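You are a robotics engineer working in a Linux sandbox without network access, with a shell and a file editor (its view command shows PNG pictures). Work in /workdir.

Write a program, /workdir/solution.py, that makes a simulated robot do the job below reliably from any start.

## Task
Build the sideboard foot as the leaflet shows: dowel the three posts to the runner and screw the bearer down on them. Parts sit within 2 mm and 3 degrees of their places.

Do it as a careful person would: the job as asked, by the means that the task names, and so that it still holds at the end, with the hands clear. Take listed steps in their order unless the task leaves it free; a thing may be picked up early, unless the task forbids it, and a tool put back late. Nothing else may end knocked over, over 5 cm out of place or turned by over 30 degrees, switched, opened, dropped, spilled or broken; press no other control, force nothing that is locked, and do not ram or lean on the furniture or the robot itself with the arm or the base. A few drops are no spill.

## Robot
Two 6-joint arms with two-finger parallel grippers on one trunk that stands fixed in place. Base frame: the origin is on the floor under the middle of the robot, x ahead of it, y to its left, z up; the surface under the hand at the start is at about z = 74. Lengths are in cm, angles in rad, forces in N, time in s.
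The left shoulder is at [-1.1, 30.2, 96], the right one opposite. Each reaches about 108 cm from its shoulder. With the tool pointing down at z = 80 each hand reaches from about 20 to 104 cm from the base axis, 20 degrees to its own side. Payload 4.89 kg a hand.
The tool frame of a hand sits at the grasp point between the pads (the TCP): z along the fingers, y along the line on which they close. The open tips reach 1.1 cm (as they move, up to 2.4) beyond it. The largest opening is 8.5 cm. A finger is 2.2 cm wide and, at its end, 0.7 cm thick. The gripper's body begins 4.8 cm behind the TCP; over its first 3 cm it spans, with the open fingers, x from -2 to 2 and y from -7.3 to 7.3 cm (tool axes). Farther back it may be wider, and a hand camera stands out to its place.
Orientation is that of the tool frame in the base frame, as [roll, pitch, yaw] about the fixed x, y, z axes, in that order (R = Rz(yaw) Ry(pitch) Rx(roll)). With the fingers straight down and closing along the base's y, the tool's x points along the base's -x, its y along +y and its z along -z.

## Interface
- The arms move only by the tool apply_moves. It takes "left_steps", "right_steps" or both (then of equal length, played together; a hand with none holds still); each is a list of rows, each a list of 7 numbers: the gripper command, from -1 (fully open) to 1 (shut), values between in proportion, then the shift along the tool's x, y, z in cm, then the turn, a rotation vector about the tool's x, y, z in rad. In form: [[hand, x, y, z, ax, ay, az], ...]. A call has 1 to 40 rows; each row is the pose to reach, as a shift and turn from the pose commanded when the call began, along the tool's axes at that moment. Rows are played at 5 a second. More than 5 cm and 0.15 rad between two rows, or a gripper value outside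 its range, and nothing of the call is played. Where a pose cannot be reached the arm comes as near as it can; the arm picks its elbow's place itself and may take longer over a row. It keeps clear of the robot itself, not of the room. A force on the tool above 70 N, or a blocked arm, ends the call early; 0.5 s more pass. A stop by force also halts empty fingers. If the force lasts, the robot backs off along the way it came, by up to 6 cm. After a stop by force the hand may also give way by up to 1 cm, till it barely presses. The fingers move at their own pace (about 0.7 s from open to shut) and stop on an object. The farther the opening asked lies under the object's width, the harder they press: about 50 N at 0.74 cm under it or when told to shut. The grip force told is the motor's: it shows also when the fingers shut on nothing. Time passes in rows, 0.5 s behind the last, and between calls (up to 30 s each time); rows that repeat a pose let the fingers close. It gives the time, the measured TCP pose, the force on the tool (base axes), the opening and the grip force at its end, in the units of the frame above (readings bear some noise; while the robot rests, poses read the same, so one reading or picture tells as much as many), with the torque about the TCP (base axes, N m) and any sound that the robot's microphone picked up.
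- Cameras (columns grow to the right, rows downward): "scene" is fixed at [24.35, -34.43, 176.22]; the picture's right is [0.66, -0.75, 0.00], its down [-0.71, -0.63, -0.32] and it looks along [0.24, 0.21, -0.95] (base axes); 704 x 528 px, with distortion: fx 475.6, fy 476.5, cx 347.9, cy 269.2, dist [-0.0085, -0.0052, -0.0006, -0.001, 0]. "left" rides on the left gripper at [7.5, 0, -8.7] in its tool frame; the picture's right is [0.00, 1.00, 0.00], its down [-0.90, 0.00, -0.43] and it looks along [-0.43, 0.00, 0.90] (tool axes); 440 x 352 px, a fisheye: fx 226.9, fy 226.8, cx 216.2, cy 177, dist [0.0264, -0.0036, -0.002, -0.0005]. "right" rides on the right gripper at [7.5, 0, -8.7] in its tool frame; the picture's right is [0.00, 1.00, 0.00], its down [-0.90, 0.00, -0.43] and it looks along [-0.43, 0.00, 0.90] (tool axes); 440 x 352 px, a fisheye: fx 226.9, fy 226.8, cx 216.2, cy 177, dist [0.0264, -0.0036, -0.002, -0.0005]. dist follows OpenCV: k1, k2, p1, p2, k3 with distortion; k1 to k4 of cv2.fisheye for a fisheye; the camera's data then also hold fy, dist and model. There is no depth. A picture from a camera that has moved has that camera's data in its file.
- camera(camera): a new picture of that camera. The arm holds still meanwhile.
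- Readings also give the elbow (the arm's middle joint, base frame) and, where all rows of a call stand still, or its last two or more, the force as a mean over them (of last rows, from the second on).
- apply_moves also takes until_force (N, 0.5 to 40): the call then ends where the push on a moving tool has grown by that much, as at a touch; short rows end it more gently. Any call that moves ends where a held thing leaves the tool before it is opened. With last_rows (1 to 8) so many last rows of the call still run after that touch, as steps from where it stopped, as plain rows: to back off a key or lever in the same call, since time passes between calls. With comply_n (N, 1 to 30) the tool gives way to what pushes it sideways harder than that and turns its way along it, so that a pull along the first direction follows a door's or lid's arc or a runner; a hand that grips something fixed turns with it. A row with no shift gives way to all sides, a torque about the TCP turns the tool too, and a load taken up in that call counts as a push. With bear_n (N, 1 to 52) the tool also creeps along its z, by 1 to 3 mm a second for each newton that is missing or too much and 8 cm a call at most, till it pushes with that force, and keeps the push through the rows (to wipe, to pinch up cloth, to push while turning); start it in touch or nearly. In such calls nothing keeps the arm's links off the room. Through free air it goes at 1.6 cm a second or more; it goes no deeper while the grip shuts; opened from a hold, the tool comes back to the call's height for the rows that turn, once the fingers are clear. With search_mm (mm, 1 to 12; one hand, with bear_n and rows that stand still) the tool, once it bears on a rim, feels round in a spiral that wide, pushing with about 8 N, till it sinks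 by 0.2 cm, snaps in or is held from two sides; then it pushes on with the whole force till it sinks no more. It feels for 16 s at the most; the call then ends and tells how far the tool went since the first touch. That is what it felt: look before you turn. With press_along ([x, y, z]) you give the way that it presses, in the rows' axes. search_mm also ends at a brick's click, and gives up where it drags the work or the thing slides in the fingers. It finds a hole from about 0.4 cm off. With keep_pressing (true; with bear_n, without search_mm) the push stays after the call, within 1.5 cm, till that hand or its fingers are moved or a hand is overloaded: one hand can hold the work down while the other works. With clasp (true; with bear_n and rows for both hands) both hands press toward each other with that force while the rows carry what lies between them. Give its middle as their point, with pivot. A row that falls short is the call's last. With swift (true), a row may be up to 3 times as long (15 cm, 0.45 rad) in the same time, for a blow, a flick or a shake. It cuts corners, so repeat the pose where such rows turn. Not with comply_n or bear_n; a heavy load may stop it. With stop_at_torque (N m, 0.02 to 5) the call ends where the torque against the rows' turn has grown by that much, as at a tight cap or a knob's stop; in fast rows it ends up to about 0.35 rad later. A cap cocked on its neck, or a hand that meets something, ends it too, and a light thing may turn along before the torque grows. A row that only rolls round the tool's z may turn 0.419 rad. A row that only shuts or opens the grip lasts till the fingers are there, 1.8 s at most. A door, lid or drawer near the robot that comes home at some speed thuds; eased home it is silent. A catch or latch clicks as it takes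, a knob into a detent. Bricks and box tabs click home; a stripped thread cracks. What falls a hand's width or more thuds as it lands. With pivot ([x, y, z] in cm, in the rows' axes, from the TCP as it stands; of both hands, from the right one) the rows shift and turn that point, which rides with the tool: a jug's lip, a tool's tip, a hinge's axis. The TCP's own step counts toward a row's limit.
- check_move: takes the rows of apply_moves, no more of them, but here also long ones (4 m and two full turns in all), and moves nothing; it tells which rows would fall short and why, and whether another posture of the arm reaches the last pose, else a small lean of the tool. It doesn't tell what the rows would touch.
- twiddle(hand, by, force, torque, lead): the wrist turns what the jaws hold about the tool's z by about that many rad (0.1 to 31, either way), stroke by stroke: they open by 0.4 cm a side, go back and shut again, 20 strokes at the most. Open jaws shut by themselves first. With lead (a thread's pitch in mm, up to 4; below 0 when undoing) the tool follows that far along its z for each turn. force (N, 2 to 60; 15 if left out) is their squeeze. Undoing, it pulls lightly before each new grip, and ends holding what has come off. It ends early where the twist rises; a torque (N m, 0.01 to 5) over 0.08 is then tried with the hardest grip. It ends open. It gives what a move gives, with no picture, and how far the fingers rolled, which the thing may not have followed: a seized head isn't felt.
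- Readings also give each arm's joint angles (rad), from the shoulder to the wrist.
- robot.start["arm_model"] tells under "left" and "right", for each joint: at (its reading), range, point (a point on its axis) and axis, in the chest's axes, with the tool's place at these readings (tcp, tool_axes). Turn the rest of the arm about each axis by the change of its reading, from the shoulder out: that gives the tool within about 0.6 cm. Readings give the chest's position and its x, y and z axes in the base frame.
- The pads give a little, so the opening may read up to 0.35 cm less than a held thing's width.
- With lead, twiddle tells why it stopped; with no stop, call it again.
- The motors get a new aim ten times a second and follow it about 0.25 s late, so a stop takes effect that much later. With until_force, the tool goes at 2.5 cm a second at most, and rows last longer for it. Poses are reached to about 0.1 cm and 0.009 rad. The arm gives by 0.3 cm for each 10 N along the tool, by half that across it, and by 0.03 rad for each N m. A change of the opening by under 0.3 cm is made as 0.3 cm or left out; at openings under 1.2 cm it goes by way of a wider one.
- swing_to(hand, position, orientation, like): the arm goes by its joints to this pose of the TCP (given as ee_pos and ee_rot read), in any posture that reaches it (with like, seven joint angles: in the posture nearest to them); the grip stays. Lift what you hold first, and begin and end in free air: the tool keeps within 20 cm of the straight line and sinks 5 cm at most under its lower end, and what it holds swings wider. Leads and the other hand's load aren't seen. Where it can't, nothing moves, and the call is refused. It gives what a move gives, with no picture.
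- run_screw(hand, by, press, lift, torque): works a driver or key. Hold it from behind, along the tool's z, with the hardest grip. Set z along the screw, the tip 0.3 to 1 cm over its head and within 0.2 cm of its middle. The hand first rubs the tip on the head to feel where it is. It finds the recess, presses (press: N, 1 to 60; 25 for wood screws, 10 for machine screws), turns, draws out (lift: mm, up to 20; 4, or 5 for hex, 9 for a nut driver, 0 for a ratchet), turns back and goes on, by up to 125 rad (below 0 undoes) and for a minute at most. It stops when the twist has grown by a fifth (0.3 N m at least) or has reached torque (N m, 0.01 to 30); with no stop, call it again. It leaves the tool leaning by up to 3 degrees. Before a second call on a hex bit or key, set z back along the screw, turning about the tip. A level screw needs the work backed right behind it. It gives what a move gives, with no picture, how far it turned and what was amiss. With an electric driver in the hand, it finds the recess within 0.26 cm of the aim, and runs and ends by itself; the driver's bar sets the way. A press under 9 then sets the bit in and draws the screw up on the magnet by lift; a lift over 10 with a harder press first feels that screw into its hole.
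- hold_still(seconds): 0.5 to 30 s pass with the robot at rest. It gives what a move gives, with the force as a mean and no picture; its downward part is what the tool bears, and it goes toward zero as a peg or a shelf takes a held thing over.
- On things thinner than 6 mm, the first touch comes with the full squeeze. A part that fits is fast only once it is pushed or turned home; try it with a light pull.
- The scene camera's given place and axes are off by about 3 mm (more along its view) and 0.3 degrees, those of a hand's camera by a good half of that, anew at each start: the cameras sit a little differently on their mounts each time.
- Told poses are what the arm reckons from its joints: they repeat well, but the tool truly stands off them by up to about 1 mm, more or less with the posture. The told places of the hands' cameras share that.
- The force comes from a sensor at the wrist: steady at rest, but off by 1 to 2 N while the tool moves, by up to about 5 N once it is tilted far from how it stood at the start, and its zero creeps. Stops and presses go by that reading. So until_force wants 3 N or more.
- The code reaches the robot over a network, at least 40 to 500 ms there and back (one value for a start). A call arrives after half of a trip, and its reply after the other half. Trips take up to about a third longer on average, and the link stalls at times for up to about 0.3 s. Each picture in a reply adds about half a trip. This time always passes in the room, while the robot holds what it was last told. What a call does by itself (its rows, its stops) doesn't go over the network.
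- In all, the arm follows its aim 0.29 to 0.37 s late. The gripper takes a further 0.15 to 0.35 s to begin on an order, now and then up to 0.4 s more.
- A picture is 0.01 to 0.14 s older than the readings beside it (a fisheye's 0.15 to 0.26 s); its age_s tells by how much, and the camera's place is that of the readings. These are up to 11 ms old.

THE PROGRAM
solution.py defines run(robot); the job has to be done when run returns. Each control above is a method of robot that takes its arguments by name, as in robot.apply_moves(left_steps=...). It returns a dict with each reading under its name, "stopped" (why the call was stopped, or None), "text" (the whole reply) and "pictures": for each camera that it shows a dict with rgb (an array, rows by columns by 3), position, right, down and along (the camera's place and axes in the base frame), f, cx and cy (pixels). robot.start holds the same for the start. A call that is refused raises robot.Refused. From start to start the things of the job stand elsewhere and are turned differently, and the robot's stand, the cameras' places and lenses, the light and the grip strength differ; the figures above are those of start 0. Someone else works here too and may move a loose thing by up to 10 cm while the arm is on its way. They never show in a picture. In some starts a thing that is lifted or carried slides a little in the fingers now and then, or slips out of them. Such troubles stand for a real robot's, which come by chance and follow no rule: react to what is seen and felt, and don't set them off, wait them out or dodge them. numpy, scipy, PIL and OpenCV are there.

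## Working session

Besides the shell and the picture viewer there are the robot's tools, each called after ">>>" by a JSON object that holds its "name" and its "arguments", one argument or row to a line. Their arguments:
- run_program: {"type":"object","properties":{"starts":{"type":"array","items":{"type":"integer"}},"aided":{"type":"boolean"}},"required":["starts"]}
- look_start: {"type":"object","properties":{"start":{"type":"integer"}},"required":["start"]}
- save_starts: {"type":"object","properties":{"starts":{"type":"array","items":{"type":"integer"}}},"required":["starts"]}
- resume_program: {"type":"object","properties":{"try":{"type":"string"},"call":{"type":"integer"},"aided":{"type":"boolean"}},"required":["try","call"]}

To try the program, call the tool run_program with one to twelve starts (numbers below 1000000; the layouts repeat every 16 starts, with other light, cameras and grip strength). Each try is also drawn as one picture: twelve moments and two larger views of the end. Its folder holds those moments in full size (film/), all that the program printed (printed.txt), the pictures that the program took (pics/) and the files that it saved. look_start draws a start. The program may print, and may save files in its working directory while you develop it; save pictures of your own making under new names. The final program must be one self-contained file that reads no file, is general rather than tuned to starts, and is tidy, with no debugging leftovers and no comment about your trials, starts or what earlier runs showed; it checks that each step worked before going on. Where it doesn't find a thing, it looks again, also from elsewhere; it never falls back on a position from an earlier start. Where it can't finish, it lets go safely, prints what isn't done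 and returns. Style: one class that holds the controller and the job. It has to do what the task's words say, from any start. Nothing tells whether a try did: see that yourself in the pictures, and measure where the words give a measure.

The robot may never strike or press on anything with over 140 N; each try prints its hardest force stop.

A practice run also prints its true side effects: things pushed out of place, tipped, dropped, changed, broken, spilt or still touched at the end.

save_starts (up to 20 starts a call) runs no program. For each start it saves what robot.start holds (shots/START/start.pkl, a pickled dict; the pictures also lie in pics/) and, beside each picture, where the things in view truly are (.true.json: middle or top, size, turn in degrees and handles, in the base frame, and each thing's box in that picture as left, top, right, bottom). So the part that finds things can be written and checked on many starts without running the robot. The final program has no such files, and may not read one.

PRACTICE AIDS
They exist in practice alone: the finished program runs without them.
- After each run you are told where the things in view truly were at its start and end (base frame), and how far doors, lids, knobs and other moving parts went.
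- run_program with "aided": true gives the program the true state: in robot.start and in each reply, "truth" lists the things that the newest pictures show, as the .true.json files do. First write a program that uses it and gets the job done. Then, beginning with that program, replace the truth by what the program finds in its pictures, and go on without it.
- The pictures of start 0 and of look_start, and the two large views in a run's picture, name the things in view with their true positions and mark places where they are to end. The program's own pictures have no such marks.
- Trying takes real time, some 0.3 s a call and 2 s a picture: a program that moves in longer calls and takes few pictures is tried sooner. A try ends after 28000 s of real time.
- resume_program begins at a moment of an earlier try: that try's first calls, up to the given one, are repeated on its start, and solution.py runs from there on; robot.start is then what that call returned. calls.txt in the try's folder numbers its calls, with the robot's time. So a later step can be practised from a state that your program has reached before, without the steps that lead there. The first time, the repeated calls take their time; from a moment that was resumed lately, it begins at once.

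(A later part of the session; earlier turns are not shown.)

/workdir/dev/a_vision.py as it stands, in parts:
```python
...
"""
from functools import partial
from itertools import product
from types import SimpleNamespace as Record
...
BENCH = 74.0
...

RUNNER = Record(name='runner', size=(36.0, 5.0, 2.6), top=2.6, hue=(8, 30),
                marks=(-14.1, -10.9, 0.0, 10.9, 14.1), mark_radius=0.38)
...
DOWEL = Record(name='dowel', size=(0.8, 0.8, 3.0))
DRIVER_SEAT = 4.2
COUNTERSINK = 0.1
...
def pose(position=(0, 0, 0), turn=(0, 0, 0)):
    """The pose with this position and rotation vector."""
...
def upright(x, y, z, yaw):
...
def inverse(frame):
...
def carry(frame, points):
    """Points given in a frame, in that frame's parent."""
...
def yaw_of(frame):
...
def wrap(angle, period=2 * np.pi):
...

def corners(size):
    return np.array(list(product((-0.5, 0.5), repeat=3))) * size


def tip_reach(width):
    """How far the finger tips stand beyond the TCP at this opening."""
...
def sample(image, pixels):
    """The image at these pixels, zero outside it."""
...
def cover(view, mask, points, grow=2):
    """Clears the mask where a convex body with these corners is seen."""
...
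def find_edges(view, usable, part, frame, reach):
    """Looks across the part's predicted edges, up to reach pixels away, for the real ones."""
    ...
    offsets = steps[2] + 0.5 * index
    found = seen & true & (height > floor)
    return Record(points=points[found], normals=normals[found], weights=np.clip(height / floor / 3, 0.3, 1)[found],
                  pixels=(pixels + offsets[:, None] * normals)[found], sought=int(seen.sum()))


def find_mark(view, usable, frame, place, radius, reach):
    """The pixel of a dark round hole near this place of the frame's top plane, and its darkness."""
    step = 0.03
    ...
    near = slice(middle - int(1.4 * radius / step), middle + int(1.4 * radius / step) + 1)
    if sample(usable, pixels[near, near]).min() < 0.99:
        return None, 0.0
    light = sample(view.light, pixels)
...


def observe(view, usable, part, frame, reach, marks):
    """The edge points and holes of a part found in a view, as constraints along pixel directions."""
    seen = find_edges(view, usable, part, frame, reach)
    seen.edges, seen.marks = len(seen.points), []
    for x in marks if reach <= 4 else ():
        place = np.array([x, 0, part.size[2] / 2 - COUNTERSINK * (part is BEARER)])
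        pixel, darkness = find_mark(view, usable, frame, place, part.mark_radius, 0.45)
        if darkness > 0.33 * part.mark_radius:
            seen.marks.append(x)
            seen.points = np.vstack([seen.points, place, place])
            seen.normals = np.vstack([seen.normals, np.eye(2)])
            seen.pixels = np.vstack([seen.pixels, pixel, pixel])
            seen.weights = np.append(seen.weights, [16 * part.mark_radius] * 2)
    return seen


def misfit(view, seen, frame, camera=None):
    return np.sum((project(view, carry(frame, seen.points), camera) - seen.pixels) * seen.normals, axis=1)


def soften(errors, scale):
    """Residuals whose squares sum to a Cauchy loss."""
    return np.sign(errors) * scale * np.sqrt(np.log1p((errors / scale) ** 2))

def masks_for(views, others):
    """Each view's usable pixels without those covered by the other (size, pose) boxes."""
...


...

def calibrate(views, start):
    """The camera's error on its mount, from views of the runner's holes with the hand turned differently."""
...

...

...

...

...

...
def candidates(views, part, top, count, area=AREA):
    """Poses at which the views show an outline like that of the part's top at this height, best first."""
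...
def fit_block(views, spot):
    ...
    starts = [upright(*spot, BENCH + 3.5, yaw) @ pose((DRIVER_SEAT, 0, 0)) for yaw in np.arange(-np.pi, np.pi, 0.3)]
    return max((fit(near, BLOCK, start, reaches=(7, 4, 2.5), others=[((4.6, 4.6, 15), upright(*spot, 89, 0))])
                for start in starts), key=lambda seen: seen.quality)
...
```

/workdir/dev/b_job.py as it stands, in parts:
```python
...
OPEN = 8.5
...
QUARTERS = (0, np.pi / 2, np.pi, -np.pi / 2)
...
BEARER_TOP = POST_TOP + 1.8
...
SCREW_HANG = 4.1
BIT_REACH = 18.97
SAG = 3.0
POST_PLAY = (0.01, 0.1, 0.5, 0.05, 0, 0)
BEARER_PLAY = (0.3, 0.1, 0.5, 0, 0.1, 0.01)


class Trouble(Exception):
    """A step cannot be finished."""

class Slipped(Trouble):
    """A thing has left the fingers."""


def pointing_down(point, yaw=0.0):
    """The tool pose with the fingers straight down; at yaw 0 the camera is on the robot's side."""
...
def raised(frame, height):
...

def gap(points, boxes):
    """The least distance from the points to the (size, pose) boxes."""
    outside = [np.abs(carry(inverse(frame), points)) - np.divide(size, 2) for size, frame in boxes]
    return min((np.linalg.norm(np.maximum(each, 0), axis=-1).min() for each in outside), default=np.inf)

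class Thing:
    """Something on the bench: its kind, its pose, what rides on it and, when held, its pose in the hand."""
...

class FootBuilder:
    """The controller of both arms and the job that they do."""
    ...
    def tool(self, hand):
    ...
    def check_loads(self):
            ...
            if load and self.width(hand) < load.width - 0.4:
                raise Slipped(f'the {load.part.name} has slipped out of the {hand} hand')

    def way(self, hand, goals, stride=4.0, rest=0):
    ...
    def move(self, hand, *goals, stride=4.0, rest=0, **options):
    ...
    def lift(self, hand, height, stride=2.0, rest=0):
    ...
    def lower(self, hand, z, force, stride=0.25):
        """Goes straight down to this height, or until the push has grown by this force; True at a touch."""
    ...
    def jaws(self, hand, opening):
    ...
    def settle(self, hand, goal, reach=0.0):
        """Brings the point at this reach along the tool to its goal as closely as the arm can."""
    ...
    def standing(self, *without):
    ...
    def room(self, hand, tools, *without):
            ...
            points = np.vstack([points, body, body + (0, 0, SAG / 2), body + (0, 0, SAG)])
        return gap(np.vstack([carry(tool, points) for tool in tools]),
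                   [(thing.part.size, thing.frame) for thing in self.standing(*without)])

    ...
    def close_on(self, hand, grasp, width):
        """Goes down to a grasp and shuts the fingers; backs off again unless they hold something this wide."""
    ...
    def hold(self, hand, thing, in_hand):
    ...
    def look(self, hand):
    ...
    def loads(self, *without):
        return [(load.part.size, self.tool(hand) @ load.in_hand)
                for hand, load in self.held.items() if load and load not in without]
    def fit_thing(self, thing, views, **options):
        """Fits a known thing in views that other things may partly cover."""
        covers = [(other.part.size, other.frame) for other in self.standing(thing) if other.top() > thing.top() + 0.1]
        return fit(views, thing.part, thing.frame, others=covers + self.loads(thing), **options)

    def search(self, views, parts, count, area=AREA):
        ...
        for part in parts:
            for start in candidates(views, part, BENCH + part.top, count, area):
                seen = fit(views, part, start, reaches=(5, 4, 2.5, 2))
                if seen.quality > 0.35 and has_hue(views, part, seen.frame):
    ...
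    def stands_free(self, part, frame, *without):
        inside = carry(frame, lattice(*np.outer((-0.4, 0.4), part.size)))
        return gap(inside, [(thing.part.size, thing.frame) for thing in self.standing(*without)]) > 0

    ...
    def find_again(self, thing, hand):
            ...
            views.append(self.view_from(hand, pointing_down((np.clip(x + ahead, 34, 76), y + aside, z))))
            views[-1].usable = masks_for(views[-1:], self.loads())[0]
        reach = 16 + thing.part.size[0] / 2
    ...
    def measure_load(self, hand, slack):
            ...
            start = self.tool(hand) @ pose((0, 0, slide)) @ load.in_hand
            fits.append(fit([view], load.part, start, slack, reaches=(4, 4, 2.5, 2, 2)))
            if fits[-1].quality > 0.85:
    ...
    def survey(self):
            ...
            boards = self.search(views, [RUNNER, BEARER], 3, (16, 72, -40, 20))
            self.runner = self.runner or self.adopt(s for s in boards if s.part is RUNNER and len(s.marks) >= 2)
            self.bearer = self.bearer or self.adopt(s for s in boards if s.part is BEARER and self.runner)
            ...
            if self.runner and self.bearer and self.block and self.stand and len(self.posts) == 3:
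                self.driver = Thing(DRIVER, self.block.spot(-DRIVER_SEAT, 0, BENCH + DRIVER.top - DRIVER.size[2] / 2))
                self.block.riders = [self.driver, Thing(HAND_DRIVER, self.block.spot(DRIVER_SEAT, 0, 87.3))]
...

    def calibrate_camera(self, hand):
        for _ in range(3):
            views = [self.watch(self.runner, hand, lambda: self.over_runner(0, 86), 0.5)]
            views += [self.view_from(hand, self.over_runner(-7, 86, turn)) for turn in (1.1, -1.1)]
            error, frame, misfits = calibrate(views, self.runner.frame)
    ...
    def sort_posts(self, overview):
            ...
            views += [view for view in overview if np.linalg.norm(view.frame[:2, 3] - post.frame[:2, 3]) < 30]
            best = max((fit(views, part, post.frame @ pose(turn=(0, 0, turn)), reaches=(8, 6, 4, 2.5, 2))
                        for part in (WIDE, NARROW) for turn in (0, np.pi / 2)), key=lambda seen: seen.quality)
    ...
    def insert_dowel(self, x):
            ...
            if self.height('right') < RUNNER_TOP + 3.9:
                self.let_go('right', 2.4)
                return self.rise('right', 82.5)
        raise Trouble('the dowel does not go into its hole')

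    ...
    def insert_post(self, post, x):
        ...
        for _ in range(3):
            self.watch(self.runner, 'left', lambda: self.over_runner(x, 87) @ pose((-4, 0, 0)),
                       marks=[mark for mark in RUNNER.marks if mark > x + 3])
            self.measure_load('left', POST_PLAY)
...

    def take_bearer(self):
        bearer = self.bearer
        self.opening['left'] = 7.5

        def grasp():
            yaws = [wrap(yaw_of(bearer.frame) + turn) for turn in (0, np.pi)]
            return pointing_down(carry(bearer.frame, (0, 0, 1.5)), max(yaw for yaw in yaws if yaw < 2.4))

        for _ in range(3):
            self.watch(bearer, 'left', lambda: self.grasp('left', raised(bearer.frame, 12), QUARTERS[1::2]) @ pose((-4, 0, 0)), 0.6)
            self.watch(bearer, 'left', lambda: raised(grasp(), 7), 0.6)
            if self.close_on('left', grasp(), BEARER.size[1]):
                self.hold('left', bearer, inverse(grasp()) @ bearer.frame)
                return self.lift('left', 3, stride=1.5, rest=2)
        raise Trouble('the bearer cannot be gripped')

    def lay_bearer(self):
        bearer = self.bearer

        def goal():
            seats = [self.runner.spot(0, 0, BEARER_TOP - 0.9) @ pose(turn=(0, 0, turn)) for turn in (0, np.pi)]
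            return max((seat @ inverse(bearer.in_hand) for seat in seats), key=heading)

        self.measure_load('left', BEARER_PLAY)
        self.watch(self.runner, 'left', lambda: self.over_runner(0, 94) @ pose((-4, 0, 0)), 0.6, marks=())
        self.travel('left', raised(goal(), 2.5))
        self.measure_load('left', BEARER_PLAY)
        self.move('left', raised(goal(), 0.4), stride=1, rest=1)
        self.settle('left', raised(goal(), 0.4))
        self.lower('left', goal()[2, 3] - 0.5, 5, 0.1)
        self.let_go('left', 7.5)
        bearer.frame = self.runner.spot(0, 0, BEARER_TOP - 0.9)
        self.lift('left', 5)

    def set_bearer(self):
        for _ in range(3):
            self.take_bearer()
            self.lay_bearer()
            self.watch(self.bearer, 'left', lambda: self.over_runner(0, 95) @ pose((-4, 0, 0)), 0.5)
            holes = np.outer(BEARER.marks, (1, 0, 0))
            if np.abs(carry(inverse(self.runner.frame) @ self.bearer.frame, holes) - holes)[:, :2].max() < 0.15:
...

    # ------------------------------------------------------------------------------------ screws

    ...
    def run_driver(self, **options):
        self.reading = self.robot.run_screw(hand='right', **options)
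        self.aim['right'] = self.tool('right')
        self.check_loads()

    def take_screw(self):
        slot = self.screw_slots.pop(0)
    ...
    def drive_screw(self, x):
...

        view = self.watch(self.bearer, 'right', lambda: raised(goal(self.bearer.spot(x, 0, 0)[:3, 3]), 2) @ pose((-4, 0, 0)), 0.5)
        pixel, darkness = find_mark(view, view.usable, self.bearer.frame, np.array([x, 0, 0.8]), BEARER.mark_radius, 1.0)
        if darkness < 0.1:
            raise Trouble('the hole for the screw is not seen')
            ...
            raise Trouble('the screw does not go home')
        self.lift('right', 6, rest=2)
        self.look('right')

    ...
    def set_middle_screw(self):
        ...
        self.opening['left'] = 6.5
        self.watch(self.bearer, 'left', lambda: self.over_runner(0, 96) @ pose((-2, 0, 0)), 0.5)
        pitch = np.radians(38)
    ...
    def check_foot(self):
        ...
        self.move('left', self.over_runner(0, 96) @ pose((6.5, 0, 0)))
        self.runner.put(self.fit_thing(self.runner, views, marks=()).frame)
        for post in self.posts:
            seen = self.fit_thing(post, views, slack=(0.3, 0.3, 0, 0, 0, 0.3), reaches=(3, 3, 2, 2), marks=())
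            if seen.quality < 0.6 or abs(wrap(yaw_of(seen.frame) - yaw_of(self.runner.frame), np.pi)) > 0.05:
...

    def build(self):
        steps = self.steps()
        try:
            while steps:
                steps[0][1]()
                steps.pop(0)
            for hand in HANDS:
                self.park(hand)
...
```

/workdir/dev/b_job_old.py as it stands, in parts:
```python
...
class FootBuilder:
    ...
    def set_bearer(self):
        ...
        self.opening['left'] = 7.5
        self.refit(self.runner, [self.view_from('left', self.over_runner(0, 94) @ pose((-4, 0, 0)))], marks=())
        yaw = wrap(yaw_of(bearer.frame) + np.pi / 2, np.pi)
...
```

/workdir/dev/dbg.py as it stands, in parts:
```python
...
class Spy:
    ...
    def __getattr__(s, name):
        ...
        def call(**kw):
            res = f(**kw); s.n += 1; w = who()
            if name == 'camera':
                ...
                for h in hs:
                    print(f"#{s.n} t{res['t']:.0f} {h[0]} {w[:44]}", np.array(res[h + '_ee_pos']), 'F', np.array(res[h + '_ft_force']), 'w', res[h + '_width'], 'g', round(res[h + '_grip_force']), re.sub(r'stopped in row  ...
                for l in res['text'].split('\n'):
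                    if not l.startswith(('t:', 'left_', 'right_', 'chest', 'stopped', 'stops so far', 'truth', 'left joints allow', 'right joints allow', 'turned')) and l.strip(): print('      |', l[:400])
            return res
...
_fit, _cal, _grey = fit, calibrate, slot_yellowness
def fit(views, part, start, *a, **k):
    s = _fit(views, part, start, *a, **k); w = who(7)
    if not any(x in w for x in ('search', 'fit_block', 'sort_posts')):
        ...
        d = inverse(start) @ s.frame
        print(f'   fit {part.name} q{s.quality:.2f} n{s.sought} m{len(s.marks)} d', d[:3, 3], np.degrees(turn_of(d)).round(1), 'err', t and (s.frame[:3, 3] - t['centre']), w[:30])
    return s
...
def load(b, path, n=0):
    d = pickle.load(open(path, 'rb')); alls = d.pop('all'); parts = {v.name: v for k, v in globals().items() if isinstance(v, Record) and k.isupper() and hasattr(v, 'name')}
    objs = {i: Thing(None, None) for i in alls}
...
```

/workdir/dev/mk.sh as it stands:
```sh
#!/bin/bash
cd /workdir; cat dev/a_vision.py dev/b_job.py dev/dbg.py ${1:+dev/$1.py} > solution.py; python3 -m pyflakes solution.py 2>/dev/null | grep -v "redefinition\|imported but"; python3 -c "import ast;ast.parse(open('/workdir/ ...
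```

```bash
cd /workdir; python3 - <<'E'
a=open('dev/a_vision.py').read()
def rep(old,new):
    global a
    assert a.count(old)==1,old
    a=a.replace(old,new)
rep('''pixels=(pixels + offsets[:, None] * normals)[found], sought=int(seen.sum()))''',
'''pixels=(pixels + offsets[:, None] * normals)[found],
                  votes=kinds[found], sought=kinds[seen].sum(axis=0))''')
rep('''    found = seen & true & (height > floor)
''','''    found = seen & true & (height > floor)
    kinds = np.stack([directions[:, 0], 1 - directions[:, 0]], axis=1)
''')
i=a.index('def observe('); j=a.index('def misfit(')
a=a[:i]+'''def observe(view, usable, part, frame, reach, marks):
    """The edge points and holes of a part found in a view, as constraints along pixel directions.

    Each has votes for the part's place across and along its length; sought sums those of all in view.
    """
    seen = find_edges(view, usable, part, frame, reach)
    seen.edges, seen.marks = len(seen.points), []
    for x in marks if reach <= 4 else ():
        place = np.array([x, 0, part.size[2] / 2 - COUNTERSINK * (part is BEARER)])
        pixel, darkness = find_mark(view, usable, frame, place, part.mark_radius, 0.45)
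        seen.sought = seen.sought + (0, 4 * (darkness is not None))
        if darkness and darkness > 0.33 * part.mark_radius:
            seen.marks.append(x)
            seen.points = np.vstack([seen.points, place, place])
            seen.normals = np.vstack([seen.normals, np.eye(2)])
            seen.pixels = np.vstack([seen.pixels, pixel, pixel])
            seen.votes = np.vstack([seen.votes, (0, 2), (0, 2)])
            seen.weights = np.append(seen.weights, [16 * part.mark_radius] * 2)
    return seen


'''+a[j:]
rep('''near this place of the frame's top plane, and its darkness."""''','''near this place of the frame, and its darkness (None if hidden)."""''')
rep('''    if sample(usable, pixels[near, near]).min() < 0.99:
        return None, 0.0''','''    if sample(usable, pixels[near, near]).min() < 0.99:
        return None, None''')
i=a.index('def masks_for('); j=a.index('def calibrate(')
a=a[:i]+'''def mask_for(view, boxes):
    """The view's usable pixels without those covered by these (size, pose) boxes."""
    mask = view.usable.copy()
    for size, frame in boxes:
        cover(view, mask, carry(frame, corners(size)))
    return mask


class Thing:
    """Something on the bench: its kind, its pose, its open holes and what rides on it."""

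    def __init__(self, part, frame):
        self.part, self.frame, self.holes, self.riders = part, frame, list(part.marks), []
        self.in_hand = self.width = None

    def put(self, frame):
        for rider in self.riders:
            rider.put(frame @ inverse(self.frame) @ rider.frame)
        self.frame = frame

    def box(self):
        return self.part.size, self.frame

    def top(self):
        return carry(self.frame, corners(self.part.size))[:, 2].max()

    def spot(self, x, y, z):
        """The upright pose over a place of this thing, at a height over the floor."""
        return upright(*carry(self.frame, (x, y, 0))[:2], z, yaw_of(self.frame))


ON_BENCH = (3.0, 3.0, 0, 0, 0, 0.5)


def fit(views, thing, slack=ON_BENCH, reaches=(10, 6, 4, 2.5, 2), covers=()):
    """Refines the pose of a thing with what rides on it, where these (size, pose) boxes don't cover it.

    slack is the prior's spread along and about the thing's axes; 0 is fixed. The result's quality is
    the share of the edge points and holes in view that lie where the pose puts them.
    """
    free = np.flatnonzero(slack)
    members = [thing] + thing.riders
    sights = [Record(view=view, member=member, offset=inverse(thing.frame) @ member.frame,
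                     alone=mask_for(view, [*covers] + [other.box() for other in members if other is not member]),
                     open=mask_for(view, [*covers] + [other.box() for other in members if other.top() > member.top() + 0.1]))
              for view, member in product(views, members) if member.part.edged or member is thing]

    def placed(values):
        change = np.zeros(6)
        change[free] = values
        return thing.frame @ pose(change[:3], change[3:])

    def misfits(values):
        frame = placed(values)
        return [misfit(sight.view, s, frame @ sight.offset) for sight, s in zip(sights, seen)]

    def residuals(trial):
        return np.concatenate([s.weights * soften(errors, max(0.7, reach / 4)) for s, errors in zip(seen, misfits(trial))]
                              + [trial / np.asarray(slack)[free]])

    values = np.zeros(len(free))
    for reach in reaches:
        seen = [observe(sight.view, sight.alone if reach > 3 else sight.open, sight.member.part,
                        placed(values) @ sight.offset, reach, sight.member.holes) for sight in sights]
        values = least_squares(residuals, values, method='lm', max_nfev=40).x
    good = sum(s.votes[np.abs(errors) < 1.2].sum(axis=0) for s, errors in zip(seen, misfits(values)))
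    sought = sum(s.sought for s in seen)
    return Record(part=thing.part, frame=placed(values), quality=np.mean(good / np.maximum(sought, 8)), sought=sought,
                  marks={x for sight, s in zip(sights, seen) if sight.member is thing for x in s.marks})


'''+a[j:]
rep('''fit(near, BLOCK, start, reaches=(7, 4, 2.5), others=[((4.6, 4.6, 15), upright(*spot, 89, 0))])''','''fit(near, Thing(BLOCK, start), reaches=(7, 4, 2.5), covers=[((4.6, 4.6, 15), upright(*spot, 89, 0))])''')
i=a.index("RUNNER = Record"); j=a.index("DRIVER_SEAT =")
a=a[:i]+'''Part = namedtuple('Part', 'name size hue marks mark_radius edged', defaults=(None, (), 0.0, True))
RUNNER = Part('runner', (36.0, 5.0, 2.6), (8, 30), (-14.1, -10.9, 0.0, 10.9, 14.1), 0.38)
BEARER = Part('bearer', (33.0, 5.0, 1.8), (8, 30), (-12.5, 0.0, 12.5), 0.24)
WIDE = Part('wide post', (5.6, 3.6, 6.0), None, (0.0,), 0.15)
NARROW = Part('narrow post', (4.0, 3.6, 6.0), None, (0.0,), 0.15)
DOWEL = Part('dowel', (0.8, 0.8, 3.0))
STAND = Part('stand', (12.0, 6.0, 3.9), (30, 62))
BLOCK = Part('tool block', (19.0, 7.0, 7.0), (30, 62))
DRIVER = Part('driver', (3.95, 3.95, 10.4), edged=False)
HAND_DRIVER = Part('hand driver', (3.4, 3.4, 13.0), edged=False)
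'''+a[j:]
rep("from functools import partial\n","from collections import namedtuple\nfrom functools import partial\n")
open('dev/a_vision.py','w').write(a)

a=open('dev/b_job.py').read()
i=a.index("class Thing:"); j=a.index("class FootBuilder")
a=a[:i]+a[j:]
rep('''        return gap(np.vstack([carry(tool, points) for tool in tools]),
                   [(thing.part.size, thing.frame) for thing in self.standing(*without)])''','''        return gap(np.vstack([carry(tool, points) for tool in tools]), [thing.box() for thing in self.standing(*without)])''')
rep("[(thing.part.size, thing.frame) for thing in self.standing(*without)]) > 0","[thing.box() for thing in self.standing(*without)]) > 0")
rep('''        covers = [(other.part.size, other.frame) for other in self.standing(thing) if other.top() > thing.top() + 0.1]
        return fit(views, thing.part, thing.frame, others=covers + self.loads(thing), **options)''','''        covers = [other.box() for other in self.standing(thing, *thing.riders) if other.top() > thing.top() + 0.1]
        return fit(views, thing, covers=covers + self.loads(thing), **options)''')
rep("candidates(views, part, BENCH + part.top, count, area)","candidates(views, part, BENCH + part.size[2], count, area)")
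rep("fit(views, part, start, reaches=(5, 4, 2.5, 2))","fit(views, Thing(part, start), reaches=(5, 4, 2.5, 2))")
rep("views[-1].usable = masks_for(views[-1:], self.loads())[0]","views[-1].usable = mask_for(views[-1], self.loads())")
rep("fit([view], load.part, start, slack,","fit([view], Thing(load.part, start), slack,")
rep("BENCH + DRIVER.top - DRIVER.size[2] / 2","DRIVER_TOP - DRIVER.size[2] / 2")
rep("BIT_REACH = 18.97\n","DRIVER_TOP = BENCH + 22.45\nBIT_REACH = 18.97\n")
rep("BEARER_PLAY = (0.3, 0.1, 0.5, 0, 0.1, 0.01)\n","FINE = (3, 2.5, 2)\n")
rep("views += [self.view_from(hand, self.over_runner(-7, 86, turn)) for turn in (1.1, -1.1)]",
    "views += [self.view_from(hand, self.over_runner(-7, z, turn))\n                      for z, turn in ((86, 1.1), (86, -1.1), (108, -1.1), (108, 1.1))]")
rep("fit(views, part, post.frame @ pose(turn=(0, 0, turn)), reaches","fit(views, Thing(part, post.frame @ pose(turn=(0, 0, turn))), reaches")
rep("                self.let_go('right', 2.4)\n","                self.let_go('right', 2.4)\n                self.runner.holes.remove(x)\n")
rep(''' @ pose((-4, 0, 0)),
                       marks=[mark for mark in RUNNER.marks if mark > x + 3])''',''' @ pose((-4, 0, 0)))''')
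i=a.index("    def take_bearer("); j=a.index("    # ------------------------------------------------------------------------------------ screws")
a=a[:i]+'''    def take_bearer(self):
        bearer = self.bearer
        self.opening['left'] = 7.5
        for _ in range(4):
            self.watch(bearer, 'left', partial(self.overlook, bearer), 0.6, reaches=FINE)
            yaws = [wrap(yaw_of(bearer.frame) + turn) for turn in (0, np.pi)]
            grasp = pointing_down(carry(bearer.frame, (0, 0, 1.5)), max(yaw for yaw in yaws if yaw < 2.4))
            if self.close_on('left', grasp, BEARER.size[1]):
                if 0.0 in self.fit_thing(bearer, [self.look('left')], reaches=FINE).marks:
                    self.hold('left', bearer, inverse(grasp) @ bearer.frame)
                    return self.lift('left', 3, stride=1.5)
                self.jaws('left', 7.5)
        raise Trouble('the bearer cannot be gripped')

    def lay_bearer(self):
        bearer = self.bearer

        def goal():
            seats = [self.runner.spot(0, 0, BEARER_TOP - 0.9) @ pose(turn=(0, 0, turn)) for turn in (0, np.pi)]
            return max((seat @ inverse(bearer.in_hand) for seat in seats), key=heading)

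        self.watch(self.runner, 'left', lambda: goal() @ pose((0, 8, -5)), 0.6, slack=(0.02, 0.02, 0, 0, 0, 0.001), reaches=FINE)
        self.move('left', raised(goal(), 5), raised(goal(), 3.5))
        if not self.lower('left', goal()[2, 3] + 0.8, 5, 0.4):
            self.settle('left', raised(goal(), 0.8))
            self.lower('left', goal()[2, 3] - 0.5, 5, 0.12)
        self.let_go('left', 7.5)
        bearer.frame = self.runner.spot(0, 0, BEARER_TOP - 0.9)
        self.lift('left', 5)

    def set_bearer(self):
        self.watch(self.runner, 'left', partial(self.overlook, self.runner))
        holes = np.outer(BEARER.marks, (1, 0, 0))
        for allowed in (0.11, 0.13, 0.15, 0.17):
            self.take_bearer()
            self.lay_bearer()
            self.watch(self.bearer, 'left', partial(self.overlook, self.bearer), 0.6, reaches=FINE)
            if np.abs(carry(inverse(self.runner.frame) @ self.bearer.frame, holes) - holes)[:, :2].max() < allowed:
                return self.runner.riders.append(self.bearer)
        raise Trouble('the bearer does not lie true on the posts')

'''+a[j:]
rep('''    def calibrate_camera(''','''    def overlook(self, thing):
        """The tool pose from which the camera sees all of a long thing from straight above."""
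        return self.grasp('left', thing.spot(0, 0, max(thing.top(), BENCH + 8) + 9), QUARTERS[1::2]) @ pose((-5, 0, 0))

    def calibrate_camera(''')
rep("view = self.watch(self.bearer, 'right', lambda: raised(goal(self.bearer.spot(x, 0, 0)[:3, 3]), 2) @ pose((-4, 0, 0)), 0.5)",
    "view = self.watch(self.runner, 'right', lambda: raised(goal(self.bearer.spot(x, 0, 0)[:3, 3]), 2) @ pose((-4, 0, 0)), 0.5, reaches=FINE)")
rep("if darkness < 0.1:","if not darkness or darkness < 0.1:")
rep("self.watch(self.bearer, 'left', lambda: self.over_runner(0, 96) @ pose((-2, 0, 0)), 0.5)","self.watch(self.runner, 'left', lambda: self.over_runner(0, 96) @ pose((-2, 0, 0)), 0.5, reaches=FINE)")
rep("        self.lift('right', 6, rest=2)\n","        self.bearer.holes.remove(x)\n        self.lift('right', 6, rest=2)\n")
rep("self.fit_thing(self.runner, views, marks=()).frame","self.fit_thing(self.runner, views, reaches=FINE).frame")
rep("reaches=(3, 3, 2, 2), marks=())","reaches=FINE)")
rep('''        self.reading = self.robot.run_screw(hand='right', **options)
''','''        try:
            self.reading = self.robot.run_screw(hand='right', **options)
        except self.robot.Refused:
            self.reading = self.robot.hold_still(seconds=0.5)
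''')
open('dev/b_job.py','w').write(a)

a=open('dev/dbg.py').read()
rep('''def fit(views, part, start, *a, **k):
    s = _fit(views, part, start, *a, **k); w = who(7)''','''def fit(views, thing, *a, **k):
    s = _fit(views, thing, *a, **k); w = who(7); part, start = thing.part, thing.frame''')
rep("n{s.sought}","n{s.sought.astype(int)}")
rep(", 'turned'))","))")
rep("isinstance(v, Record) and k.isupper() and hasattr(v, 'name')","isinstance(v, Part)")
rep("            res = f(**kw); s.n += 1; w = who()","""            try: res = f(**kw)
            except s.Refused as e: print('REFUSED', name, e); raise
            s.n += 1; w = who()""")
rep("np.array(res[h + '_ee_pos']), 'F'","np.array(res[h + '_ee_pos']), *(['rot', np.array(res[h + '_ee_rot']) * 57.3] if name == 'run_screw' else []), 'F'")
open('dev/dbg.py','w').write(a)
E
dev/mk.sh; cat dev/t10.py
```

```text
exec(open('/workdir/dev/tlib.py').read())
run=sys.argv[1]; views=[RV(run,n) for n in pics(run)[:6]]; b=FootBuilder(Fake)
for s in b.search(views,[RUNNER,BEARER],3,(16,72,-40,20)): print(s.part.name,s.quality,s.marks,s.frame[:2,3])
for sp in driver_spots(views,3): s=fit_block(views,sp); print('block',sp,s.quality,s.frame[:2,3],np.degrees(yaw_of(s.frame)))
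for s in b.search(views,[STAND],5,(16,84,-66,0)): print(s.part.name,s.quality,s.frame[:2,3])
for s in b.search(views,[WIDE,NARROW],6,(16,84,-5,40)): print(s.part.name,s.quality,s.frame[:2,3])
sheet([draw(v,[],1) for v in views],3)
```

```bash
cd /workdir; python3 - <<'E'
a=open('dev/a_vision.py').read()
def rep(old,new,n=1):
    global a
    assert a.count(old)>=1 and (n==0 or a.count(old)==n),old
    a=a.replace(old,new)
rep('''def mask_for(view, boxes):
    """The view's usable pixels without those covered by these (size, pose) boxes."""
    mask = view.usable.copy()
    for size, frame in boxes:
        cover(view, mask, carry(frame, corners(size)))
    return mask


''','''def mask_for(view, things):
    """The view's usable pixels without those that show these things."""
    mask = view.usable.copy()
    for thing in things:
        cover(view, mask, thing.corners())
    return mask


''')
rep('''    def box(self):
        return self.part.size, self.frame

    def top(self):
        return carry(self.frame, corners(self.part.size))[:, 2].max()
''','''    def corners(self):
        return carry(self.frame, np.array(list(product((-0.5, 0.5), repeat=3))) * self.part.size)

    def top(self):
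        return self.corners()[:, 2].max()
''')
rep('''def corners(size):
    return np.array(list(product((-0.5, 0.5), repeat=3))) * size


''','')
rep("covers=()):","others=()):")
rep('''Refines the pose of a thing with what rides on it, where these (size, pose) boxes don't cover it.''','''Refines the pose of a thing with what rides on it, as far as the other things let it be seen.''')
rep('''                     alone=mask_for(view, [*covers] + [other.box() for other in members if other is not member]),
                     open=mask_for(view, [*covers] + [other.box() for other in members if other.top() > member.top() + 0.1]))''',
'''                     alone=mask_for(view, [other for other in (*members, *others) if other is not member]),
                     open=mask_for(view, [other for other in (*members, *others) if other.top() > member.top() + 0.1]))''')
rep('''    return max((fit(near, Thing(BLOCK, start), reaches=(7, 4, 2.5), covers=[((4.6, 4.6, 15), upright(*spot, 89, 0))])
                for start in starts), key=lambda seen: seen.quality)''','''    driver = Thing(DRIVER._replace(size=(4.6, 4.6, 15)), upright(*spot, 89, 0))
    return max((fit(near, Thing(BLOCK, start), reaches=(7, 4, 2.5), others=[driver]) for start in starts),
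               key=lambda seen: seen.quality)''')
open('dev/a_vision.py','w').write(a)
a=open('dev/b_job.py').read()
rep('''def gap(points, boxes):
    """The least distance from the points to the (size, pose) boxes."""
    outside = [np.abs(carry(inverse(frame), points)) - np.divide(size, 2) for size, frame in boxes]''','''def gap(points, things):
    """The least distance from the points to the things."""
    outside = [np.abs(carry(inverse(thing.frame), points)) - np.divide(thing.part.size, 2) for thing in things]''')
rep("[thing.box() for thing in self.standing(*without)]","self.standing(*without)",2)
rep('''        return [(load.part.size, self.tool(hand) @ load.in_hand)''','''        return [Thing(load.part, self.tool(hand) @ load.in_hand)''')
rep('''        covers = [other.box() for other in self.standing(thing, *thing.riders) if other.top() > thing.top() + 0.1]
        return fit(views, thing, covers=covers + self.loads(thing), **options)''','''        return fit(views, thing, others=self.standing(thing, *thing.riders) + self.loads(thing), **options)''')
rep("partial(self.overlook, bearer), 0.6, reaches=FINE)","partial(self.overlook, bearer), 0.6)")
rep("partial(self.overlook, self.bearer), 0.6, reaches=FINE)","partial(self.overlook, self.bearer), 0.6)")
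rep("0.5, reaches=FINE)","0.5)",2)
open('dev/b_job.py','w').write(a)
E
dev/mk.sh; cat > dev/t15.py <<'E'
exec(open('/workdir/dev/tlib.py').read())
def state(run,i):
    b=FootBuilder(Fake); d=pickle.load(open(f'/workdir/runs/{run}/state_{i}.pkl','rb')); alls=d.pop('all'); parts={v.name:v for v in globals().values() if isinstance(v,Part)}
    objs={k:Thing(parts[t['part']],t['frame']) for k,t in alls.items()}
    def dec(v):
        if isinstance(v,tuple) and len(v)==2 and isinstance(v[0],str) and v[0]=='T': return objs[v[1]]
        if isinstance(v,list): return [dec(x) for x in v]
        if isinstance(v,dict): return {k:dec(x) for k,x in v.items()}
        return v
    for k,t in alls.items(): vars(objs[k]).update({n:dec(v) for n,v in t.items() if n!='part'})
    vars(b).update({k:dec(v) for k,v in d.items()}); return b
def at(b,v): b.tool=lambda h:v.d['tools'][h]
E
cat > dev/t16.py <<'E'
exec(open('/workdir/dev/t15.py').read())
b=state('023_start114',12); 
if b.runner in b.bearer.riders: b.bearer.riders=[]; b.runner.riders.append(b.bearer)
b.bearer.holes=[0.0,-12.5]
for n in (307,323,341,349):
    v=RV('023_start114',n); at(b,v); t=time.time()
    s=b.fit_thing(b.runner,[v]); print(n,s.quality,s.sought,s.frame[:2,3]-[54.3,-9.4],np.degrees(yaw_of(s.frame)),time.time()-t)
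b=state('023_start113',9); b.bearer.frame=b.runner.spot(0,0,83.5)
for n in (247,249,267):
    v=RV('023_start113',n); at(b,v); t=time.time()
    s=b.fit_thing(b.bearer,[v]); print(n,s.quality,s.sought,s.marks,s.frame[:2,3]-true_frame(v,'foot bearer')[:2,3],np.degrees(yaw_of(s.frame)),time.time()-t)
E
python3 dev/t16.py; for r in 023_start113 023_start120 022_start116; do python3 dev/t10.py $r | cut -c1-80| awk '{printf "%s; ", $0} END {print ""}' | sed -E 's/(\.[0-9]{2})[0-9]+/\1/g'; done
```

```text
307 0.8832815734989647 [84. 46.] [-0.204 -0.006] -78.30983394736774 0.07097291946411133
323 0.6731366459627328 [84. 46.] [-0.183  0.032] -77.90477310824325 0.06427264213562012
341 0.8514723740133576 [108.  61.] [-0.084 -0.015] -77.66111028622308 0.0792534351348877
349 0.9496336996336996 [84. 52.] [-0.168 -0.067] -77.83371705401582 0.0645296573638916
247 0.7678571428571428 [84. 56.] {0.0, -12.5, 12.5} [-0.044  0.084] -74.022303983849 0.02606797218322754
249 0.7797619047619048 [84. 56.] {0.0, -12.5, 12.5} [-0.028  0.103] -74.06534325043305 0.02413797378540039
267 0.8125 [84. 56.] {0.0, -12.5, 12.5} [0.003 0.034] -74.289244315431 0.025960206985473633
bearer 0.90 {0.0, -12.5, 12.5} [39.44 -5.27]; runner 0.88 {0.0, 10.9, 14.1, -14.1, -10.9} [52.38 -8.03]; runner 0.46 {-14.1, 10.9} [39.29 -7.19]; runner 0.44 {-14.1} [51.12  -3.43]; bearer 0.43 {-12.5} [51.99 -6.59]; bearer 0.40 set() [ 53.05 -10.29]; block [ 56.75 -37.  ] 0.74 [ 55.54 -41.07] -127.50; block [ 27.25 -20.  ] 0.34 [ 22.60 -16.59] 96.25; block [26.25 12.  ] 0.28 [24.12  7.92] -90.59; stand 0.91 [ 34.98 -34.81]; stand 0.41 [ 57.35 -37.62]; narrow post 0.98 [37.86 18.69]; wide post 0.87 [59.40 20.58]; wide post 0.86 [51.48 26.31 ]; narrow post 0.72 [59.62 19.82]; wide post 0.63 [38.13 17.94]; narrow post 0.47 [51.52 25.35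]; 
bearer 0.83 {0.0, -12.5, 12.5} [31.68 -5.82]; runner 0.79 {0.0, 10.9, 14.1, -14.1, -10.9} [47.92 -4.75 ]; runner 0.50 {10.9, -14.1} [31.75 -7.26]; bearer 0.36 {-12.5} [48.00 -3.25]; block [ 57.   -20.25] 0.68 [ 58.90 -24.27] -74.39; block [ 61.   -23.25] 0.28 [ 59.97 -23.49] 113.67; block [ 57.25 -15.25] 0.65 [ 58.85 -24.30] -76.21; stand 0.78 [ 39.50 -35.71]; stand 0.36 [ 57.43 -21.14]; narrow post 0.80 [46.92 20.92]; wide post 0.76 [39.49 17.15]; wide post 0.67 [32.56 18.81 ]; wide post 0.58 [46.97 20.12]; narrow post 0.57 [39.59 16.25]; narrow post 0.50 [32.94 17.93]; narrow post 0.36 [32.66 19.88]; 
bearer 0.90 {0.0, -12.5, 12.5} [ 27.67 -17.33]; runner 0.84 {0.0, 10.9, 14.1, -14.1, -10.9} [46.43 -6.85]; runner 0.63 {10.9, -14.1} [ 27.70 -19.03]; bearer 0.50 set() [ 27.54 -21.02]; bearer 0.42 {-12.5, 12.5} [46.81 -5.48]; runner 0.42 set() [47.61 -1.67]; block [ 62.   -25.75] 0.52 [ 62.01 -29.88] -100.09; block [ 67.  -25.5] 0.34 [ 63.92 -30.41] -115.21; block [ 63.75 -30.5 ] 0.38 [ 62.05 -30.31] -98.85; stand 0.84 [ 43.25 -36.02 ]; stand 0.44 [ 62.17 -26.19]; wide post 0.85 [40.14 25.67]; narrow post 0.82 [30.17 14.42 ]; wide post 0.75 [62.88 15.06 ]; narrow post 0.66 [40.39 26.30]; wide post 0.62 [30.28 15.05]; narrow post 0.56 [63.03 15.88]; narrow post 0.41 [20.52 -4.81]; wide post 0.41 [20.51 -4.96]; narrow post 0.35 [75.98  5.82]; 
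```

```bash
cd /workdir; python3 - <<'E'
a=open('dev/b_job.py').read()
def rep(old,new,n=1):
    global a
    assert a.count(old)>=1 and (n==0 or a.count(old)==n),old
    a=a.replace(old,new)
rep('''class Slipped(Trouble):
    """A thing has left the fingers."""
''','''class Slipped(Exception):
    """A thing has left the fingers of the hand that is named."""
''')
rep("raise Slipped(f'the {load.part.name} has slipped out of the {hand} hand')","raise Slipped(hand)")
rep("len(s.marks) >= 2","len(s.marks) >= 3")
rep('''            while steps:
                steps[0][1]()
                steps.pop(0)
''','''            while steps:
                self.persist(steps[0][1])
                steps.pop(0)
''')
rep('''    def build(self):''','''    def persist(self, step):
        """Does a step, and does it anew when something has slipped out of a hand on the way."""
        fallen = None
        for _ in range(4):
            try:
                if fallen:
                    self.recover(fallen)
                return step()
            except Slipped as slip:
                hand = slip.args[0]
                fallen = self.let_go(hand, OPEN)
                fallen.frame = self.tool(hand) @ fallen.in_hand
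                print(f'The {fallen.part.name} has slipped out of the {hand} hand.')
        raise Trouble(f'the {fallen.part.name} keeps slipping out')

    def recover(self, thing):
        if thing is not self.bearer:
            raise Trouble('dropped')
        thing.frame = thing.spot(0, 0, BENCH + 0.9)
        self.find_again(thing, 'left')

    def build(self):''')
open('dev/b_job.py','w').write(a)
E
dev/mk.sh; cat > dev/sum.sh <<'E'
#!/bin/bash
for d in /workdir/runs/$1*; do echo "== $(basename $d)"; grep -E "Stopped|CRASH|MOVED|built|slipped|REFUSED|Error" $d/log.txt | sed 's/Not done: \([^;]*\);.*/[\1]/' | cut -c1-170; done
E
chmod +x dev/sum.sh
```

```text
(no output)
```

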